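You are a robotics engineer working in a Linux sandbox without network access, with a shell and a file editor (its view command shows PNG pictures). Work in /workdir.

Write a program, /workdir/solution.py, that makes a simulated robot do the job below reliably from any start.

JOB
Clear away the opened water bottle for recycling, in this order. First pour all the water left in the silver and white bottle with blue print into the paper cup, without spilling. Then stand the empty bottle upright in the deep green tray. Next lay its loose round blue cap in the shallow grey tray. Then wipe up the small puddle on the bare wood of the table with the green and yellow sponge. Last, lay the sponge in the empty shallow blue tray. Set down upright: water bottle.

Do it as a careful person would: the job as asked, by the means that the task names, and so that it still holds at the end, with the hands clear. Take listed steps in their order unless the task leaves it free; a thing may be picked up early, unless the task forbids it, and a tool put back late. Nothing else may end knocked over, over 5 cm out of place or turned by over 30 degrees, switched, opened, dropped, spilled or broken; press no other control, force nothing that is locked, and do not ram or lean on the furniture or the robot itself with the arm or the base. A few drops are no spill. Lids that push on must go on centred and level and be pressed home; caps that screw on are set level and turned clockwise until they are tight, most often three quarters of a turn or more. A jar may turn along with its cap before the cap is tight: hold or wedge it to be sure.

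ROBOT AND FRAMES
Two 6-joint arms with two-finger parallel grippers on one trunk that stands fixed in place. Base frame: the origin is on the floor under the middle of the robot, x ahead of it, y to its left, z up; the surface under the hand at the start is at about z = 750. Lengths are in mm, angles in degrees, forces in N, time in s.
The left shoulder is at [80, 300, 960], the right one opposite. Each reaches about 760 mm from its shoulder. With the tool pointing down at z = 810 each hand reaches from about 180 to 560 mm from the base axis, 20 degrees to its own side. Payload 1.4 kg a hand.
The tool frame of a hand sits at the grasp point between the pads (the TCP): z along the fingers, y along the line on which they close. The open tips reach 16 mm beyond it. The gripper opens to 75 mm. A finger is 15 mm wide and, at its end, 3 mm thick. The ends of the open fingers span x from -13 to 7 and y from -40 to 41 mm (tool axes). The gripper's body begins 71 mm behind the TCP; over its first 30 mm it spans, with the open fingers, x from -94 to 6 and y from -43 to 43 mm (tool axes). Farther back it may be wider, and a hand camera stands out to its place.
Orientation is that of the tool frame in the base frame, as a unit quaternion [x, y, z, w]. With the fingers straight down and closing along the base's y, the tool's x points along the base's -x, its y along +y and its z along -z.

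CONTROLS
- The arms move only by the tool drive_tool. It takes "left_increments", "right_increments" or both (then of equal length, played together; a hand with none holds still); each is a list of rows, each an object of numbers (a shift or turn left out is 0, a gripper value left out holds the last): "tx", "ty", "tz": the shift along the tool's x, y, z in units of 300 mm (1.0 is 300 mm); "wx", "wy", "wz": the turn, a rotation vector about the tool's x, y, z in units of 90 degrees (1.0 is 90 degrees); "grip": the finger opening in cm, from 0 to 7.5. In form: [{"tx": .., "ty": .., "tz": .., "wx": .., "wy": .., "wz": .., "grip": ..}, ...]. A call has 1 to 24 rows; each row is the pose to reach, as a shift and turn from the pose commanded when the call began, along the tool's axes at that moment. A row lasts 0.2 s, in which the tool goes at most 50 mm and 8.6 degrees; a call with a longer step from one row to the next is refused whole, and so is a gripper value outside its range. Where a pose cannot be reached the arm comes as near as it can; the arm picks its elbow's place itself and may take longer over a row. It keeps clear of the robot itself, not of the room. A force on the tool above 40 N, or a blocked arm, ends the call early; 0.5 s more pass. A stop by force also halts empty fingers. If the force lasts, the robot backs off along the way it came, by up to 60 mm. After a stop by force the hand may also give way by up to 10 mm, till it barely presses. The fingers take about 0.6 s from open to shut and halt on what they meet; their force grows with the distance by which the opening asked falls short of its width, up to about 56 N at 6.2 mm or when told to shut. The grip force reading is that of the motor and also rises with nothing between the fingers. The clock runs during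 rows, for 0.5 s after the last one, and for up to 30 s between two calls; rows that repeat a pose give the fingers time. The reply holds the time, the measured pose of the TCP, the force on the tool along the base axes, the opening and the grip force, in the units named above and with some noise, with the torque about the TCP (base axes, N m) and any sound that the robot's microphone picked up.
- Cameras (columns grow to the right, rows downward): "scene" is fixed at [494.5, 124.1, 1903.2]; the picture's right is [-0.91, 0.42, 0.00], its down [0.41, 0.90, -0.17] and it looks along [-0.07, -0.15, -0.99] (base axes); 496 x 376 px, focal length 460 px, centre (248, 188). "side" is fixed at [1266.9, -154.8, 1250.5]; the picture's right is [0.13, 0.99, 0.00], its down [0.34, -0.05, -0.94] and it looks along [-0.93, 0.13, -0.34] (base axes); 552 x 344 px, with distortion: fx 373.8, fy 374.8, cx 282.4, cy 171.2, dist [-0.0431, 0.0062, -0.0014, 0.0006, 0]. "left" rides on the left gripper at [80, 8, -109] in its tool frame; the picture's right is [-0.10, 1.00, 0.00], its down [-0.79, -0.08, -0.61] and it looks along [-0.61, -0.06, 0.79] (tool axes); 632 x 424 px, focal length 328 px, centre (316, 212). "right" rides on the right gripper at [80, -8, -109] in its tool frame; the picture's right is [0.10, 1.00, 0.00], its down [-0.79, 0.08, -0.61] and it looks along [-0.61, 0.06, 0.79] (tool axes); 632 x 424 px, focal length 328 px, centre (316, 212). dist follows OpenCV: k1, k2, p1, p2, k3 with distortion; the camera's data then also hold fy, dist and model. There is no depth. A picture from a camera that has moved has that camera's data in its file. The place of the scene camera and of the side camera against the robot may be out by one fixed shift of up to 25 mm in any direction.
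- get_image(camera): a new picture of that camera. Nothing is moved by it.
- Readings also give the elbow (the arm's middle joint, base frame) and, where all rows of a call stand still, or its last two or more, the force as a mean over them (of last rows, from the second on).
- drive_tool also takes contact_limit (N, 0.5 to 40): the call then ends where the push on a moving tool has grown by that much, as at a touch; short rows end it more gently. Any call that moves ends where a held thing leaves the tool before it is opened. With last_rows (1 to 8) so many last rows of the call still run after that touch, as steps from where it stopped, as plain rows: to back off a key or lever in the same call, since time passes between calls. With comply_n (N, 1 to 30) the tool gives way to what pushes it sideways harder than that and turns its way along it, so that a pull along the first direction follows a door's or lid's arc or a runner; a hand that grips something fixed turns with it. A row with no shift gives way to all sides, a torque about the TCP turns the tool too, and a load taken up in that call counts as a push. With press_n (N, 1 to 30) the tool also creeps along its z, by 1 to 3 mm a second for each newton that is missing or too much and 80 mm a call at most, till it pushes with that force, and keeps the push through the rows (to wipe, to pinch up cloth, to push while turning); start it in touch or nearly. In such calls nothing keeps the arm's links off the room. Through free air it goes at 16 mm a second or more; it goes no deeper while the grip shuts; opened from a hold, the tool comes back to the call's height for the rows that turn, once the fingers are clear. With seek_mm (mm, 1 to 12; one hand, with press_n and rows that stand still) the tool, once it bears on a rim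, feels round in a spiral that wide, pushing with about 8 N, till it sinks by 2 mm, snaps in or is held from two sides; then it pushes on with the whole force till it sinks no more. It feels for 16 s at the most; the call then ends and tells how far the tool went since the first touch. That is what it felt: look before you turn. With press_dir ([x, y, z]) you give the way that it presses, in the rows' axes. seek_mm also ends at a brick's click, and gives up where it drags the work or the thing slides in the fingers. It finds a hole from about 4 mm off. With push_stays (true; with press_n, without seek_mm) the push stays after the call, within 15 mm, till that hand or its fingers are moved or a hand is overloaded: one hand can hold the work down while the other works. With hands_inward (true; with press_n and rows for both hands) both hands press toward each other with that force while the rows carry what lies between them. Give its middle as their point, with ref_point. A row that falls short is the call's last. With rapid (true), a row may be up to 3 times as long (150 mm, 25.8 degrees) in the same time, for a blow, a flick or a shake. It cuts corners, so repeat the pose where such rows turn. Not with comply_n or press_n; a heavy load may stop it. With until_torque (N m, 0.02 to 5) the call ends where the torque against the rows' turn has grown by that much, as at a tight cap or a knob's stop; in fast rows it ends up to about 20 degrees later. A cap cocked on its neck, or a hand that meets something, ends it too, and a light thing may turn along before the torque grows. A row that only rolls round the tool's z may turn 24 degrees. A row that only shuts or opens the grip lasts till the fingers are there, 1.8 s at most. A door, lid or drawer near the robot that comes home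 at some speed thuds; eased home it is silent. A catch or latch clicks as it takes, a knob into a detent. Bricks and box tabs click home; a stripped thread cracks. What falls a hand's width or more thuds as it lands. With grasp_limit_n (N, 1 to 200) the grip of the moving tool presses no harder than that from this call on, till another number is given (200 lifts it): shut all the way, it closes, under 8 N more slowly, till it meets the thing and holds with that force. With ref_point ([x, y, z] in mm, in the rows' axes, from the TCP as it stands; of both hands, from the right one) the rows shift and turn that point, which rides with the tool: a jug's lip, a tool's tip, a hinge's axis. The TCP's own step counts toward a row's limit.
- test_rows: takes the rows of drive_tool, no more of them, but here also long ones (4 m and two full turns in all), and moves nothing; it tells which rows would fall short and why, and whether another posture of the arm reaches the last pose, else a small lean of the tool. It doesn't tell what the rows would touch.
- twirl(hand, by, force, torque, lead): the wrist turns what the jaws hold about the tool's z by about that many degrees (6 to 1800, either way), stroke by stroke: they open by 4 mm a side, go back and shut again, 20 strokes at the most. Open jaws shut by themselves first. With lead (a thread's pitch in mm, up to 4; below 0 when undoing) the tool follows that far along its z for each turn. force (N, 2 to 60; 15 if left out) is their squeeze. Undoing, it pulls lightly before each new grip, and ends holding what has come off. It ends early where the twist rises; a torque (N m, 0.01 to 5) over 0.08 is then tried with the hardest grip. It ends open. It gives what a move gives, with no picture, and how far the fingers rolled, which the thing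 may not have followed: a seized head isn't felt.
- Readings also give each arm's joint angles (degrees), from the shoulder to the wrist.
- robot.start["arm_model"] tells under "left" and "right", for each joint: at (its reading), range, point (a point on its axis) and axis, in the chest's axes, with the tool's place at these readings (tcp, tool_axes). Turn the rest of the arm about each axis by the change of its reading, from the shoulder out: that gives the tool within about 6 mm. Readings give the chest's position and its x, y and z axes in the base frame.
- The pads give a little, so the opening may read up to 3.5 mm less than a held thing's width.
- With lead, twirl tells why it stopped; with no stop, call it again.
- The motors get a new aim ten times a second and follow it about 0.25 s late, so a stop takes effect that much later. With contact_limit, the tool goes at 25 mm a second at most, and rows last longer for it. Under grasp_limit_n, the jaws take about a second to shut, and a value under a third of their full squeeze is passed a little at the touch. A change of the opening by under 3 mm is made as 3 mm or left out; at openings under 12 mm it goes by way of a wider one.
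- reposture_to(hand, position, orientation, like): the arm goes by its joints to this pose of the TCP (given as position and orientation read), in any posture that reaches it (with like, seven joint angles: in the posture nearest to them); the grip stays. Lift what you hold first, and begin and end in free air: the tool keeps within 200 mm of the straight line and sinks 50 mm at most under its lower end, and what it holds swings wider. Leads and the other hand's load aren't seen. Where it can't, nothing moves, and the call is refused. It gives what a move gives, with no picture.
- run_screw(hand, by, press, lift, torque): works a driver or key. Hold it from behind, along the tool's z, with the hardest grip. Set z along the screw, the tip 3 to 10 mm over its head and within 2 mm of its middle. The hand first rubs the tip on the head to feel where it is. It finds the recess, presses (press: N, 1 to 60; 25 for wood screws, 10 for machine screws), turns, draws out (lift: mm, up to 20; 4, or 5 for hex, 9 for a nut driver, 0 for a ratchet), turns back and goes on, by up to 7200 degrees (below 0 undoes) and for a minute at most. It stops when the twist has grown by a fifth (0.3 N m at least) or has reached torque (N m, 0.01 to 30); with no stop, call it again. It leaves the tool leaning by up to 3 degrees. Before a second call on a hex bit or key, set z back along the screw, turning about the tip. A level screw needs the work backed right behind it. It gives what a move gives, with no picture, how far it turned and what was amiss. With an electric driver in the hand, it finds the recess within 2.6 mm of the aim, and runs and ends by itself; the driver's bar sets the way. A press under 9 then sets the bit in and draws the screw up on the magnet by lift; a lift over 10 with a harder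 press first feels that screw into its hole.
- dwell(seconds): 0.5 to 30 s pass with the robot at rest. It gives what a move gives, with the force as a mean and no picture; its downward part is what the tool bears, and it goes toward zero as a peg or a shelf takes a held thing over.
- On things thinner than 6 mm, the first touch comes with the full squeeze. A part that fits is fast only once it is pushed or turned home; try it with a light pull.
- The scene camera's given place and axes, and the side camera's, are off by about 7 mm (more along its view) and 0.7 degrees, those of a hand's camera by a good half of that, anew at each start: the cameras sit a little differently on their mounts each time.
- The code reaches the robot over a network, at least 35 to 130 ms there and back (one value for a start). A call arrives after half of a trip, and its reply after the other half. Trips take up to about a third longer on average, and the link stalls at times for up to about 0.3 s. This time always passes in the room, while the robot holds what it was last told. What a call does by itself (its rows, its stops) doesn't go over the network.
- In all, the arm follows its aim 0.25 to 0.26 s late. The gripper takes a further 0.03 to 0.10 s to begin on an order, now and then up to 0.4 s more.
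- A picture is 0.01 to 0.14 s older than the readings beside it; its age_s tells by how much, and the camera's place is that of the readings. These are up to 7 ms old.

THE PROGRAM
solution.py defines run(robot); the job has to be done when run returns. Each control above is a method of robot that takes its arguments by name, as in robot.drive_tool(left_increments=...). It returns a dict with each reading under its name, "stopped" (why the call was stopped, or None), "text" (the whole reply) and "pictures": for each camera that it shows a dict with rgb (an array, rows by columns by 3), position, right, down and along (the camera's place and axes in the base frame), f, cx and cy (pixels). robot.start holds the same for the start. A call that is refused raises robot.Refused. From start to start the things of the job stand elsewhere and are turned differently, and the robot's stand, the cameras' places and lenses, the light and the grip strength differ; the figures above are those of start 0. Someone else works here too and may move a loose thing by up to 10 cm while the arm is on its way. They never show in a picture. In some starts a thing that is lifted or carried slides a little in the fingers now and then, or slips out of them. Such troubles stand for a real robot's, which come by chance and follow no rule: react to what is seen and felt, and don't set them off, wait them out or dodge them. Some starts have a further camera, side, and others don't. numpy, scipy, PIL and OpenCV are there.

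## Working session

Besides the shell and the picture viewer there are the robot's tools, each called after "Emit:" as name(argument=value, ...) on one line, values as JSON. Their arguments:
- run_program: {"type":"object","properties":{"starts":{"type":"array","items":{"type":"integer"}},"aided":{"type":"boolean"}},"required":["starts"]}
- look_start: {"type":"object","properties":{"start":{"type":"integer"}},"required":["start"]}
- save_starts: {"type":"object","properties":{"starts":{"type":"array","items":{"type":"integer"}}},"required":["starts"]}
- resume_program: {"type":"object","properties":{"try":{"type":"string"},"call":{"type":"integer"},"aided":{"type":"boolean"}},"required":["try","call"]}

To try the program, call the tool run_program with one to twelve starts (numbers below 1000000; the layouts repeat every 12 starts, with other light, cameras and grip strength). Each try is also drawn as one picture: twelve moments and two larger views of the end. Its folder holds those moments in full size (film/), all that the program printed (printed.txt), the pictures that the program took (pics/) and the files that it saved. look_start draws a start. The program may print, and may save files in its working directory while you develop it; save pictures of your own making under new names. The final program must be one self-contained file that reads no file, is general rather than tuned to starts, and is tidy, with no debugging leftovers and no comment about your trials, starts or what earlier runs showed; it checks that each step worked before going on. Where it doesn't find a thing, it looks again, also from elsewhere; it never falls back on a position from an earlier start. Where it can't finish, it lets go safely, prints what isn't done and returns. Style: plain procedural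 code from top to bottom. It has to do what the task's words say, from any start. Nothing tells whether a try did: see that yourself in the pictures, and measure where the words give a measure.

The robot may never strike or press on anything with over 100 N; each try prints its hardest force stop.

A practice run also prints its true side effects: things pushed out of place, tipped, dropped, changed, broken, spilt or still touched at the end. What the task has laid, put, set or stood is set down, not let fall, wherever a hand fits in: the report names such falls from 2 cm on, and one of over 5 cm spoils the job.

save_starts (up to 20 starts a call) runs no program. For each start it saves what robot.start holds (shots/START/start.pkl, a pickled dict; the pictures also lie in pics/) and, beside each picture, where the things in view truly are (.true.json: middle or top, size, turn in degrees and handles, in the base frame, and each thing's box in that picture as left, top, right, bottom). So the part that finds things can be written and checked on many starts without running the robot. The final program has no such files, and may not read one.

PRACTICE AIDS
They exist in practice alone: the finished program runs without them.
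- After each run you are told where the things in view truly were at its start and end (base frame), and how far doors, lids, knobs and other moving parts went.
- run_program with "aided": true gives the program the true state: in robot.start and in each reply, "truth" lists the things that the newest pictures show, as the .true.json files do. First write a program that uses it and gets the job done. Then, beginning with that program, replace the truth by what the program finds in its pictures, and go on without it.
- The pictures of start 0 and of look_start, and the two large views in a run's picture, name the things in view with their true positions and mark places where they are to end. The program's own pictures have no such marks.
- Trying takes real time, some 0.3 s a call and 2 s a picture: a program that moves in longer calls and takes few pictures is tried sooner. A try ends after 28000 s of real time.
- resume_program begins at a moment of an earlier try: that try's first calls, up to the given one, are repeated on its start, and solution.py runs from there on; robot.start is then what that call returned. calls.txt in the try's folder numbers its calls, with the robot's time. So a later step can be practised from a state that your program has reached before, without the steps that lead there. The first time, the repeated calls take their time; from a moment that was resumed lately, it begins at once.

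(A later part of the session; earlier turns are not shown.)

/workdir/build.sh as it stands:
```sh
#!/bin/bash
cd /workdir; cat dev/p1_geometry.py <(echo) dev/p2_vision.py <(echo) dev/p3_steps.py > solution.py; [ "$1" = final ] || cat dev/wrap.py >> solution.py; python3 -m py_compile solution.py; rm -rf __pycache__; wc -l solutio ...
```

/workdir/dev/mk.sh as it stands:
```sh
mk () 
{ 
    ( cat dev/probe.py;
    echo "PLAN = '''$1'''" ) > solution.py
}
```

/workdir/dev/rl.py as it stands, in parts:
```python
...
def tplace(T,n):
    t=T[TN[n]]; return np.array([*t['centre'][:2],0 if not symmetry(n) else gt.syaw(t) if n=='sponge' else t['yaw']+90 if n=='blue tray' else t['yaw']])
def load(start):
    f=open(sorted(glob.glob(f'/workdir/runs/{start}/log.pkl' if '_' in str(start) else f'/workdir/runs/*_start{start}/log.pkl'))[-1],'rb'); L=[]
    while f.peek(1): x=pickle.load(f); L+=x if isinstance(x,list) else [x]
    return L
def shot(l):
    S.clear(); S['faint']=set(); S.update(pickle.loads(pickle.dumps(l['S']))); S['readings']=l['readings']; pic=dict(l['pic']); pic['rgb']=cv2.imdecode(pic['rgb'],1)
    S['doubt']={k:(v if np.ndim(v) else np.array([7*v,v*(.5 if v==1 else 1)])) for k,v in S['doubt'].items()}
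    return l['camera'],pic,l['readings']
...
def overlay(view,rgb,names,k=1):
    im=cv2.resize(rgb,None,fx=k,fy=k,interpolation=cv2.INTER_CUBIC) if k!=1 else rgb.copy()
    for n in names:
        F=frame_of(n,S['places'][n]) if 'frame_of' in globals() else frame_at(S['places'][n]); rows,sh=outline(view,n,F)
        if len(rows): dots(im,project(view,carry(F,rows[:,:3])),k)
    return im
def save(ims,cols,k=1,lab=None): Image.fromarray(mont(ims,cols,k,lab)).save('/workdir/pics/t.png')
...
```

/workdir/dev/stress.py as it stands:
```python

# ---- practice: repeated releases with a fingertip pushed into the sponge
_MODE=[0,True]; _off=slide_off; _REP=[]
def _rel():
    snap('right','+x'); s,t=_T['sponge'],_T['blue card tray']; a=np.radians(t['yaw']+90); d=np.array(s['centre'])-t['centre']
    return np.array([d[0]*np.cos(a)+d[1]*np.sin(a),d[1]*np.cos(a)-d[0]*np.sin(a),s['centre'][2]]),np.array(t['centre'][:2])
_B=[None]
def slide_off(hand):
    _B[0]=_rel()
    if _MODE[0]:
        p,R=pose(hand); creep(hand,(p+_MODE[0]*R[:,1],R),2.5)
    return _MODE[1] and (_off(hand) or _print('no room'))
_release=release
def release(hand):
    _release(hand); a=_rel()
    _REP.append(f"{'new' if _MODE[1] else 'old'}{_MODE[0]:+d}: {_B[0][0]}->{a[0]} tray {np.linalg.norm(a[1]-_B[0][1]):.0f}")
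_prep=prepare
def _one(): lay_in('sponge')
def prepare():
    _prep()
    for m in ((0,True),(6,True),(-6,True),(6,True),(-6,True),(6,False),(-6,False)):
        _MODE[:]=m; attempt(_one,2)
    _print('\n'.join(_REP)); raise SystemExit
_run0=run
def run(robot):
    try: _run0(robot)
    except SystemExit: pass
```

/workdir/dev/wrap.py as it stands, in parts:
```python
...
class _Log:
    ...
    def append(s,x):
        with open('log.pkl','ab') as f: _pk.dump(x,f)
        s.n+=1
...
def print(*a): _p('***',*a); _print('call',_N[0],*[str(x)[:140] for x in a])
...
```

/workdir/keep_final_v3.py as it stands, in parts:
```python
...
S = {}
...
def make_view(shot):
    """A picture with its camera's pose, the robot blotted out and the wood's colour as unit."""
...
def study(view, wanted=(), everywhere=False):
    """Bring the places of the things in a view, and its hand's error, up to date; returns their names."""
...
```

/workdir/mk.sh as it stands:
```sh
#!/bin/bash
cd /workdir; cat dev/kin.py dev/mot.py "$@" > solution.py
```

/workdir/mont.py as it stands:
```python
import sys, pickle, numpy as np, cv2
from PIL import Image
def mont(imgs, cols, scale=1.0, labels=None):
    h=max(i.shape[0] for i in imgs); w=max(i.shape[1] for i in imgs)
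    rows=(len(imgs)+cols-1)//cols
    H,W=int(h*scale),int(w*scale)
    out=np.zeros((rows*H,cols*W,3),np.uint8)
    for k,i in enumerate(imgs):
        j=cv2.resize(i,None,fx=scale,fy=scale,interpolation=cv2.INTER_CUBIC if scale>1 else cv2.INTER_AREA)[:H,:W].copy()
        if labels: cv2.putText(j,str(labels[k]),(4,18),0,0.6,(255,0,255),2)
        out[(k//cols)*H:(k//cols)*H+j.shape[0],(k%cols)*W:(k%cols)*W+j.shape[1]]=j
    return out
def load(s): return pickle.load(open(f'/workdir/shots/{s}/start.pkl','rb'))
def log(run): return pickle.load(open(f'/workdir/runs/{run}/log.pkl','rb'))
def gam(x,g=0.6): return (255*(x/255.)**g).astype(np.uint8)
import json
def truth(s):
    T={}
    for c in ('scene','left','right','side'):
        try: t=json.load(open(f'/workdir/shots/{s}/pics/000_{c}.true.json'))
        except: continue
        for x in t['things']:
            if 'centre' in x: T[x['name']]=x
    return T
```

Emit:
resume_program(try="030_start1006", call=309, aided=true)

```text
start 1006: the program ran to its end; ended at 413 s after 13 calls; force stops 0; side effects: none; picture: runs/040_start1006/film.png
truly, at the start (base frame, mm): water can middle [555.0, 178.0, 840.0], turned 90.0 degrees; paper cup middle [499.0, 67.0, 806.0], turned -18.0 degrees; green dice tray top [439.0, 357.0, 752.0], turned 99.0 degrees; water can cap middle [410.0, 0.0, 758.0], turned -90.0 degrees; grey plate tray top [590.0, -200.0, 752.0], turned 0.0 degrees; sponge middle [405.0, -127.0, 766.0]; blue card tray top [449.0, -270.0, 752.0], turned 68.0 degrees; blue card tray middle [449.0, -270.0, 755.0], turned -22.0 degrees; green dice tray middle [439.0, 357.0, 764.0], turned 9.0 degrees; grey plate tray middle [590.0, -200.0, 756.0], turned -90.0 degrees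; white charging plug middle [711.0, -335.0, 754.0], turned 90.0 degrees; chip card reader middle [700.0, -416.0, 771.0], turned -180.0 degrees; spray bottle trigger middle [410.0, -638.0, 975.0], turned to -0.0 degrees (shut 0.0, open 20.0); laminated guide board middle [707.0, 430.0, 752.0], turned 180.0 degrees; rubber stamp middle [660.0, -530.0, 790.0], turned -90.0 degrees; round power plug middle [710.0, -135.0, 755.0], turned 90.0 degrees
truly, at the end (base frame, mm): water can middle [437.0, 352.0, 842.0], turned 122.0 degrees; paper cup middle [499.0, 67.0, 806.0], turned -18.0 degrees; green dice tray top [439.0, 357.0, 752.0], turned 99.0 degrees; water can cap middle [592.0, -199.0, 760.0], turned -120.0 degrees; grey plate tray top [590.0, -200.0, 752.0], turned 0.0 degrees; sponge middle [451.0, -266.0, 768.0]; blue card tray top [450.0, -267.0, 752.0], turned 68.0 degrees; blue card tray middle [450.0, -267.0, 755.0], turned -22.0 degrees; grey plate tray middle [590.0, -200.0, 756.0], turned -90.0 degrees; white charging plug middle [711.0, -335.0, 754.0], turned 90.0 degrees; chip card reader middle [700.0, -416.0, 771.0], turned -180.0 degrees; round power plug middle [710.0, -135.0, 755.0], turned 90.0 degrees; rubber stamp middle [660.0, -530.0, 790.0], turned -90.0 degrees; black touchscreen wallet middle [716.0, -37.0, 756.0], turned -169.0 degrees; white charging lead middle [822.0, -289.0, 753.0]; spray bottle trigger middle [410.0, -638.0, 975.0], turned to -0.0 degrees (shut 0.0, open 20.0)
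truly, parts that move: spray bottle trigger turns from 0 (shut) to 20 (open) degrees: -0 at the start, -0 to -0 on the way, -0 at the end
held hand [0, 0, 0] ('spon', [1, 0, 770]) ('blue', [0, 0, 755])
open hand [0, 0, 0] ('spon', [1, 0, 768]) ('blue', [0, 0, 755])
slid hand [-11, -1, -2] ('spon', [1, 0, 768]) ('blue', [0, 0, 755])
12 hand [-14, 3, 9] ('spon', [1, 0, 768]) ('blue', [0, 0, 755])
18 hand [-14, 3, 16] ('spon', [1, 0, 768]) ('blue', [0, 0, 755])
24 hand [-11, -1, 24] ('spon', [1, 0, 768]) ('blue', [0, 0, 755])
36 hand [-12, 0, 37] ('spon', [1, 0, 768]) ('blue', [0, 0, 755])
```

Emit:
resume_program(try="029_start905", call=294, aided=true)

```text
start 905: the program ran to its end; ended at 406 s after 13 calls; force stops 0; side effects: none; picture: runs/041_start905/film.png
truly, at the start (base frame, mm): water can middle [421.0, 177.0, 840.0], turned -29.0 degrees; paper cup middle [553.0, -1.0, 806.0], turned 1.0 degrees; green dice tray top [438.0, 396.0, 752.0], turned 45.0 degrees; water can cap middle [410.0, -50.0, 758.0], turned -90.0 degrees; grey plate tray top [600.0, -264.0, 752.0], turned 96.0 degrees; sponge middle [454.0, -245.0, 766.0]; blue card tray top [557.0, -401.0, 752.0], turned 88.0 degrees; green dice tray middle [438.0, 396.0, 764.0], turned -45.0 degrees; blue card tray middle [557.0, -401.0, 755.0], turned -2.0 degrees; grey plate tray middle [600.0, -264.0, 756.0], turned 6.0 degrees; laminated guide board middle [707.0, 380.0, 752.0], turned 180.0 degrees; white charging plug middle [711.0, -385.0, 754.0], turned 90.0 degrees; round power plug middle [710.0, -185.0, 755.0], turned 90.0 degrees; chip card reader middle [700.0, -466.0, 771.0], turned -180.0 degrees; spray bottle trigger middle [410.0, -688.0,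 975.0], turned to -0.0 degrees (shut 0.0, open 20.0); rubber stamp middle [660.0, -580.0, 790.0], turned -90.0 degrees
truly, at the end (base frame, mm): water can middle [445.0, 391.0, 842.0], turned 62.0 degrees; paper cup middle [553.0, -1.0, 806.0], turned 1.0 degrees; green dice tray top [438.0, 396.0, 752.0], turned 45.0 degrees; water can cap middle [596.0, -264.0, 760.0], turned -94.0 degrees; grey plate tray top [599.0, -264.0, 752.0], turned 96.0 degrees; sponge middle [554.0, -407.0, 768.0]; blue card tray top [554.0, -408.0, 752.0], turned 90.0 degrees; blue card tray middle [554.0, -408.0, 755.0], turned 0.0 degrees; grey plate tray middle [599.0, -264.0, 756.0], turned 6.0 degrees; white charging plug middle [711.0, -385.0, 754.0], turned 90.0 degrees; chip card reader middle [700.0, -466.0, 771.0], turned -180.0 degrees; rubber stamp middle [660.0, -580.0, 790.0], turned -90.0 degrees; round power plug middle [710.0, -185.0, 755.0], turned 90.0 degrees; white charging lead middle [822.0, -339.0, 753.0]; round power lead middle [822.0, -231.0, 753.0]; black touchscreen wallet middle [716.0, -87.0, 756.0], turned -169.0 degrees
truly, parts that move: spray bottle trigger turns from 0 (shut) to 20 (open) degrees: -0 at the start, -0 to -0 on the way, -0 at the end; cased miner fan turns from 0 (shut) to 360 (open) degrees: 0 at the start, 0 to 0 on the way, 0 at the end; centre punch tip slides from 0 (shut) to 12 (open) mm: -0 at the start, -0 to -0 on the way, -0 at the end
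held hand [0, 0, 0] ('spon', [-2, 1, 772]) ('blue', [0, 0, 755])
open hand [0, 0, 0] ('spon', [-2, 1, 768]) ('blue', [0, 0, 755])
slid hand [-12, 0, 0] ('spon', [-2, 1, 768]) ('blue', [0, 0, 755])
12 hand [-14, -5, 3] ('spon', [-1, -1, 768]) ('blue', [0, -1, 755])
18 hand [-13, 1, 15] ('spon', [-1, -1, 768]) ('blue', [0, -1, 755])
24 hand [-12, -1, 23] ('spon', [-1, -1, 768]) ('blue', [0, -1, 755])
36 hand [-10, 3, 41] ('spon', [-1, -1, 768]) ('blue', [0, -1, 755])
```

```bash
cd /workdir && . dev/mk.sh; mk "
grip(75); show('open')
for h in (8,16,24,30,36): go(0,0,h,2); show(h)
"
```

```text
(no output)
```

Emit:
resume_program(try="029_start905", call=294, aided=true)

```text
start 905: the program ran to its end; ended at 407 s after 13 calls; force stops 0; side effects: none; picture: runs/042_start905/film.png
truly, at the start (base frame, mm): water can middle [421.0, 177.0, 840.0], turned -29.0 degrees; paper cup middle [553.0, -1.0, 806.0], turned 1.0 degrees; green dice tray top [438.0, 396.0, 752.0], turned 45.0 degrees; water can cap middle [410.0, -50.0, 758.0], turned -90.0 degrees; grey plate tray top [600.0, -264.0, 752.0], turned 96.0 degrees; sponge middle [454.0, -245.0, 766.0]; blue card tray top [557.0, -401.0, 752.0], turned 88.0 degrees; green dice tray middle [438.0, 396.0, 764.0], turned -45.0 degrees; blue card tray middle [557.0, -401.0, 755.0], turned -2.0 degrees; grey plate tray middle [600.0, -264.0, 756.0], turned 6.0 degrees; laminated guide board middle [707.0, 380.0, 752.0], turned 180.0 degrees; white charging plug middle [711.0, -385.0, 754.0], turned 90.0 degrees; round power plug middle [710.0, -185.0, 755.0], turned 90.0 degrees; chip card reader middle [700.0, -466.0, 771.0], turned -180.0 degrees; spray bottle trigger middle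 [410.0, -688.0, 975.0], turned to -0.0 degrees (shut 0.0, open 20.0); rubber stamp middle [660.0, -580.0, 790.0], turned -90.0 degrees
truly, at the end (base frame, mm): water can middle [445.0, 391.0, 842.0], turned 62.0 degrees; paper cup middle [553.0, -1.0, 806.0], turned 1.0 degrees; green dice tray top [438.0, 396.0, 752.0], turned 45.0 degrees; water can cap middle [596.0, -264.0, 760.0], turned -94.0 degrees; grey plate tray top [599.0, -264.0, 752.0], turned 96.0 degrees; sponge middle [556.0, -406.0, 768.0]; blue card tray top [555.0, -408.0, 752.0], turned 89.0 degrees; blue card tray middle [555.0, -408.0, 755.0], turned -1.0 degrees; grey plate tray middle [599.0, -264.0, 756.0], turned 6.0 degrees; white charging plug middle [711.0, -385.0, 754.0], turned 90.0 degrees; chip card reader middle [700.0, -466.0, 771.0], turned -180.0 degrees; rubber stamp middle [660.0, -580.0, 790.0], turned -90.0 degrees; round power plug middle [710.0, -185.0, 755.0], turned 90.0 degrees; white charging lead middle [822.0, -339.0, 753.0]; round power lead middle [822.0, -231.0, 753.0]; ink pad middle [663.0, -715.0, 759.0], turned -90.0 degrees
truly, parts that move: spray bottle trigger turns from 0 (shut) to 20 (open) degrees: -0 at the start, -0 to -0 on the way, -0 at the end
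held hand [0, 0, 0] ('spon', [-2, 1, 772]) ('blue', [0, 0, 755])
open hand [0, 0, 0] ('spon', [-2, 1, 768]) ('blue', [0, 0, 755])
8 hand [-1, -2, 1] ('spon', [-2, 1, 768]) ('blue', [0, 0, 755])
16 hand [-1, -3, 8] ('spon', [-2, 1, 768]) ('blue', [0, 0, 755])
24 hand [0, 2, 26] ('spon', [-2, 1, 768]) ('blue', [0, 0, 755])
30 hand [0, 1, 33] ('spon', [-2, 1, 768]) ('blue', [0, 0, 755])
36 hand [1, 0, 35] ('spon', [-2, 1, 768]) ('blue', [0, 0, 755])
```

```bash
cd /workdir && . dev/mk.sh; mk "
pass
"
```

```text
(no output)
```

Emit:
resume_program(try="029_start905", call=298, aided=true)

```text
start 905: the program ran to its end; ended at 404 s after 1 calls; force stops 0; side effects: sponge is still touched; picture: runs/043_start905/film.png
truly, at the start (base frame, mm): water can middle [421.0, 177.0, 840.0], turned -29.0 degrees; paper cup middle [553.0, -1.0, 806.0], turned 1.0 degrees; green dice tray top [438.0, 396.0, 752.0], turned 45.0 degrees; water can cap middle [410.0, -50.0, 758.0], turned -90.0 degrees; grey plate tray top [600.0, -264.0, 752.0], turned 96.0 degrees; sponge middle [454.0, -245.0, 766.0]; blue card tray top [557.0, -401.0, 752.0], turned 88.0 degrees; green dice tray middle [438.0, 396.0, 764.0], turned -45.0 degrees; blue card tray middle [557.0, -401.0, 755.0], turned -2.0 degrees; grey plate tray middle [600.0, -264.0, 756.0], turned 6.0 degrees; laminated guide board middle [707.0, 380.0, 752.0], turned 180.0 degrees; white charging plug middle [711.0, -385.0, 754.0], turned 90.0 degrees; round power plug middle [710.0, -185.0, 755.0], turned 90.0 degrees; chip card reader middle [700.0, -466.0, 771.0], turned -180.0 degrees; spray bottle trigger middle [410.0, -688.0, 975.0], turned to -0.0 degrees (shut 0.0, open 20.0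); rubber stamp middle [660.0, -580.0, 790.0], turned -90.0 degrees
truly, at the end (base frame, mm): water can middle [445.0, 391.0, 842.0], turned 62.0 degrees; paper cup middle [553.0, -1.0, 806.0], turned 1.0 degrees; green dice tray top [438.0, 396.0, 752.0], turned 45.0 degrees; water can cap middle [596.0, -264.0, 760.0], turned -94.0 degrees; grey plate tray top [599.0, -264.0, 752.0], turned 96.0 degrees; sponge middle [567.0, -409.0, 779.0]; blue card tray top [555.0, -408.0, 752.0], turned 89.0 degrees; blue card tray middle [555.0, -408.0, 755.0], turned -1.0 degrees; grey plate tray middle [599.0, -264.0, 756.0], turned 6.0 degrees; white charging plug middle [711.0, -385.0, 754.0], turned 90.0 degrees; chip card reader middle [700.0, -466.0, 771.0], turned -180.0 degrees; rubber stamp middle [660.0, -580.0, 790.0], turned -90.0 degrees; round power plug middle [710.0, -185.0, 755.0], turned 90.0 degrees; white charging lead middle [822.0, -339.0, 753.0]; round power lead middle [822.0, -231.0, 753.0]; ink pad middle [663.0, -715.0, 759.0], turned -90.0 degrees
truly, parts that move: spray bottle trigger turns from 0 (shut) to 20 (open) degrees: -0 at the start, -0 to -0 on the way, -0 at the end
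held hand [0, 0, 0] ('spon', [2, 12, 779]) ('blue', [0, 0, 755])
```

Emit:
resume_program(try="029_start905", call=296, aided=true)

```text
start 905: the program ran to its end; ended at 402 s after 1 calls; force stops 0; side effects: none; picture: runs/044_start905/film.png
truly, at the start (base frame, mm): water can middle [421.0, 177.0, 840.0], turned -29.0 degrees; paper cup middle [553.0, -1.0, 806.0], turned 1.0 degrees; green dice tray top [438.0, 396.0, 752.0], turned 45.0 degrees; water can cap middle [410.0, -50.0, 758.0], turned -90.0 degrees; grey plate tray top [600.0, -264.0, 752.0], turned 96.0 degrees; sponge middle [454.0, -245.0, 766.0]; blue card tray top [557.0, -401.0, 752.0], turned 88.0 degrees; green dice tray middle [438.0, 396.0, 764.0], turned -45.0 degrees; blue card tray middle [557.0, -401.0, 755.0], turned -2.0 degrees; grey plate tray middle [600.0, -264.0, 756.0], turned 6.0 degrees; laminated guide board middle [707.0, 380.0, 752.0], turned 180.0 degrees; white charging plug middle [711.0, -385.0, 754.0], turned 90.0 degrees; round power plug middle [710.0, -185.0, 755.0], turned 90.0 degrees; chip card reader middle [700.0, -466.0, 771.0], turned -180.0 degrees; spray bottle trigger middle [410.0, -688.0, 975.0], turned to -0.0 degrees (shut 0.0, open 20.0); rubber stamp middle [660.0, -580.0, 790.0], turned -90.0 degrees
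truly, at the end (base frame, mm): water can middle [445.0, 391.0, 842.0], turned 62.0 degrees; paper cup middle [553.0, -1.0, 806.0], turned 1.0 degrees; green dice tray top [438.0, 396.0, 752.0], turned 45.0 degrees; water can cap middle [596.0, -264.0, 760.0], turned -94.0 degrees; grey plate tray top [599.0, -264.0, 752.0], turned 96.0 degrees; sponge middle [556.0, -406.0, 768.0]; blue card tray top [555.0, -408.0, 752.0], turned 89.0 degrees; blue card tray middle [555.0, -408.0, 755.0], turned -1.0 degrees; grey plate tray middle [599.0, -264.0, 756.0], turned 6.0 degrees; white charging plug middle [711.0, -385.0, 754.0], turned 90.0 degrees; chip card reader middle [700.0, -466.0, 771.0], turned -180.0 degrees; rubber stamp middle [660.0, -580.0, 790.0], turned -90.0 degrees; round power plug middle [710.0, -185.0, 755.0], turned 90.0 degrees; white charging lead middle [822.0, -339.0, 753.0]; round power lead middle [822.0, -231.0, 753.0]; ink pad middle [663.0, -715.0, 759.0], turned -90.0 degrees
truly, parts that move: spray bottle trigger turns from 0 (shut) to 20 (open) degrees: -0 at the start, -0 to -0 on the way, -0 at the end
held hand [0, 0, 0] ('spon', [-2, 1, 768]) ('blue', [0, 0, 755])
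```

```bash
cd /workdir && cp keep_final_v3.py solution.py; grep -n -B22 -A6 -m1 "is not in the blue" runs/037_start1001/dev.txt | cut -c1-210; ./py - <<'EOF'
from rl import *
L=load('037_start1001')
ii=[i for i,l in enumerate(L) if 'check_in' in l['who']][:7]
print([(i,L[i]['who'],L[i]['camera']) for i in ii])
ims=[];lab=[]
for i in ii[1:]:
    sh=shot(L[i]); v=make_view(sh); old=dict(S['places']); f=study(v,('sponge','blue tray'))
    T=L[i]['truth']
    print(i,sh[0],f,'tray',old['blue tray'],'->',S['places']['blue tray'],'true',tplace(T,'blue tray'),'sponge',S['places']['sponge'],tplace(T,'sponge'))
    ims.append(cv2.resize(overlay(v,sh[1]['rgb'],['sponge','blue tray']),(632,424))); lab.append(str(i))
save(ims,3,0.8,lab)
EOF
```

```text
130- go 136 prepare/creep right 1 t 153.4 at [ 546.2 -431.4  783.4] err [-0.4 -2.3 -3.2] 0.2 F [5.8, -1.0, 1.8] w 44.9 5.9
131- go 137 prepare/creep right 1 t 154.2 at [ 545.5 -429.9  781.9] err [-0.5 -2.2 -1.3] 0.4 F [1.7, -0.4, 0.4] w 44.9 5.5
132- go 138 prepare/creep right 1 t 155.0 at [ 545.5 -428.5  780.2] err [ 0.2 -2.3  0.4] 0.4 F [8.5, -0.5, 1.2] w 44.9 5.8
133- grip 139 right 75.0 -> 74.8 0.1
134- go 141 prepare/release/release/creep right 1 t 157.1 at [ 550.  -426.2  782.9] err [0.7 1.2 5. ] 0.4 F [-8.9, -0.5, 1.0] w 74.8 0.0
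135- go 142 prepare/release/release/creep right 1 t 157.9 at [ 551.8 -426.7  782.3] err [2.5 0.7 4.5] 1.0 F [4.8, -1.6, 0.4] w 74.8 0.1
136- go 143 prepare/release/release/creep right 1 t 158.7 at [ 548.9 -426.3  777. ] err [-0.4  1.1 -0.8] 0.3 F [4.8, -1.4, 1.2] w 74.8 0.0
137- go 144 prepare/release/release/creep right 1 t 159.5 at [ 549.1 -423.3  776.8] err [ 0.3 -4.5 -0.7] 0.2 F [7.2, -1.1, 1.0] w 74.8 0.1
138- go 145 prepare/release/release/creep right 2 t 160.6 at [ 549.4 -411.   776.9] err [ 0.7  0.3 -1.1] 0.1 F [9.7, -1.7, 1.4] w 74.8 0.0
139- go 146 prepare/release/release/creep right 1 t 161.4 at [ 547.5 -406.1  776.5] err [-1.1 -2.3 -2. ] 0.4 F [1.9, -0.6, 1.1] w 74.8 0.0
140- go 147 prepare/release/release/creep right 1 t 162.2 at [ 545.7 -392.   776.2] err [-2.7  4.3 -2.8] 0.8 F [-3.2, -0.9, 0.4] w 74.8 0.7
141- go 148 prepare/release/release/creep right 1 t 162.9 at [ 546.  -389.8  777.1] err [-2.3 -1.  -2.3] 0.8 F [-5.3, -1.3, -0.8] w 74.8 0.1
142- go 149 prepare/release/release/creep right 1 t 163.8 at [ 548.8 -379.3  777.9] err [ 0.6  2.  -2.1] 0.4 F [2.9, -0.2, -0.4] w 74.8 0.1
143- go 150 prepare/release/release/creep right 1 t 164.6 at [ 548.  -372.8  778.2] err [-0.1  1.  -2.3] 0.4 F [-0.1, 0.0, -1.5] w 74.8 0.0
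144- go 151 prepare/release/release/creep right 1 t 165.4 at [ 547.7 -366.   778.6] err [-0.3  0.3 -2.4] 0.1 F [3.6, 0.5, -0.9] w 74.8 0.1
145- go 152 prepare/release/release right 7 t 167.4 at [ 547.4 -365.5  830.9] err [-0.6  0.8 -0.1] 0.4 F [6.3, -0.2, -0.1] w 74.8 0.0
146- grip 153 right 75.0 -> 74.8 0.0
147-  look 41 prepare/check_in right sponge+blue tray -> spong MISS d [ 1.3 -7.5 -1.1] tilt [-0.2 -5.1 -3.6] MOVED sponge[-3.2 18.9 -6. ]
148-  look 42 prepare/check_in scene sponge+blue tray -> bottl,cup,cap,green,grey  MISS
149-  look 43 prepare/check_in/find scene  -> bottl,cup,cap,green,grey  
150- go 158 prepare/check_in/find/travel right 14 t 175.9 at [ 473.7 -398.7  911.5] err [1.  2.1 1.4] 0.5 F [9.7, 0.1, 1.5] w 74.8 0.2
151-  look 44 prepare/check_in/find right sponge -> spong,grey   d [-5.4  3.1 -0.9] tilt [ 0.5 -4.7 -3.5]
152:*** _one: the sponge is not in the blue tray
153-  look 45 prepare/fetch/find scene  -> bottl,cup,cap,green,grey  
154- go 161 prepare/fetch/find/travel right 1 t 178.0 at [ 470.8 -399.2  916.8] err [-2.1  0.4  6.7] 0.7 F [-5.8, 2.3, -1.4] w 74.8 0.1
155-  look 46 prepare/fetch/find right sponge -> spong,grey   d [-2.2 -0.1  0.7] tilt [ 0.9 -4.7 -3.5]
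156-*** _one: no room or reach to take the sponge
157-  look 47 prepare/fetch/find scene  -> bottl,cup,cap,green,grey  
158- go 164 prepare/fetch/find/travel right 1 t 180.0 at [ 470.  -398.6  909.5] err [-1.  -0.2 -0.6] 0.6 F [-0.8, 0.3, -0.5] w 74.8 0.0
[(23, 'prepare/check_in', 'right'), (41, 'prepare/check_in', 'right'), (42, 'prepare/check_in', 'scene'), (43, 'prepare/check_in/find', 'scene'), (44, 'prepare/check_in/find', 'right')]
41 right ['sponge'] tray [ 545.7 -433.4   91.4] -> [ 545.7 -433.4   91.4] true [ 547. -383.   86.] sponge [ 542.6 -417.9  -94.6] [ 547.  -382.   -97.7]
42 scene ['bottle', 'cup', 'cap', 'green tray', 'grey tray'] tray [ 545.7 -433.4   91.4] -> [ 545.7 -433.4   91.4] true [ 547. -383.   86.] sponge [ 542.6 -417.9  -94.6] [ 547.  -382.   -97.7]
43 scene ['bottle', 'cup', 'cap', 'green tray', 'grey tray'] tray [ 545.7 -433.4   91.4] -> [ 545.7 -433.4   91.4] true [ 547. -383.   86.] sponge [ 542.6 -417.9  -94.6] [ 547.  -382.   -97.7]
44 right ['sponge', 'grey tray'] tray [ 545.7 -433.4   91.4] -> [ 545.7 -433.4   91.4] true [ 547. -383.   86.] sponge [ 542.9 -416.4  -97.7] [ 547.  -382.   -97.7]
```

View /workdir/pics/t.png

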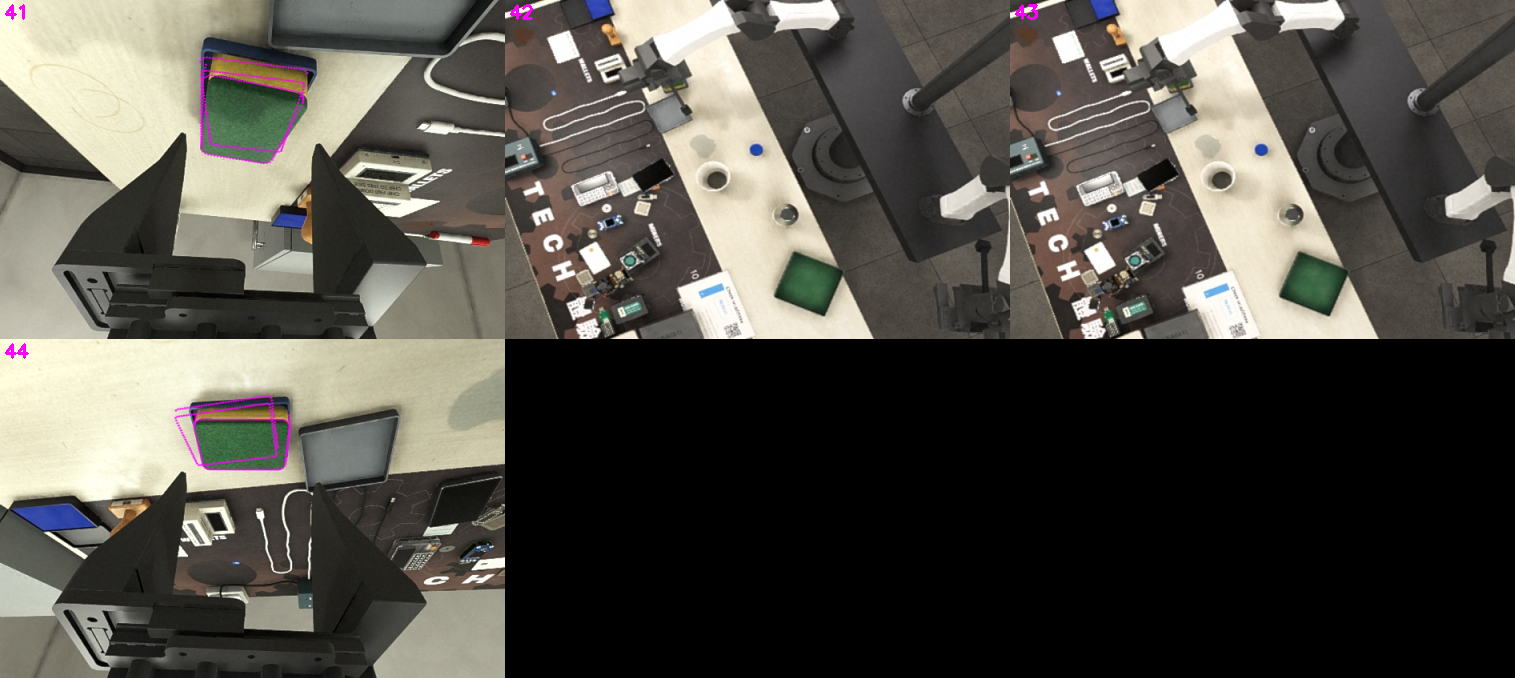

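```bash
cd /workdir && sed -i 's/for m in ((0,True),(6,True),(-6,True),(6,True),(-6,True),(6,False),(-6,False)):/for m in [(0,True)]*6:/' dev/stress.py && sed -i "s/_print('\\\\n'.join(_REP))/_print('; '.join(_REP))/" dev/stress.py && ./build.sh && cat dev/stress.py >> solution.py; tail -12 solution.py
```

```text
1542 solution.py
    _REP.append(f"{'new' if _MODE[1] else 'old'}{_MODE[0]:+d}: {_B[0][0]}->{a[0]} tray {np.linalg.norm(a[1]-_B[0][1]):.0f}")
_prep=prepare
def _one(): lay_in('sponge')
def prepare():
    _prep()
    for m in [(0,True)]*6:
        _MODE[:]=m; attempt(_one,2)
    _print('; '.join(_REP)); raise SystemExit
_run0=run
def run(robot):
    try: _run0(robot)
    except SystemExit: pass
```

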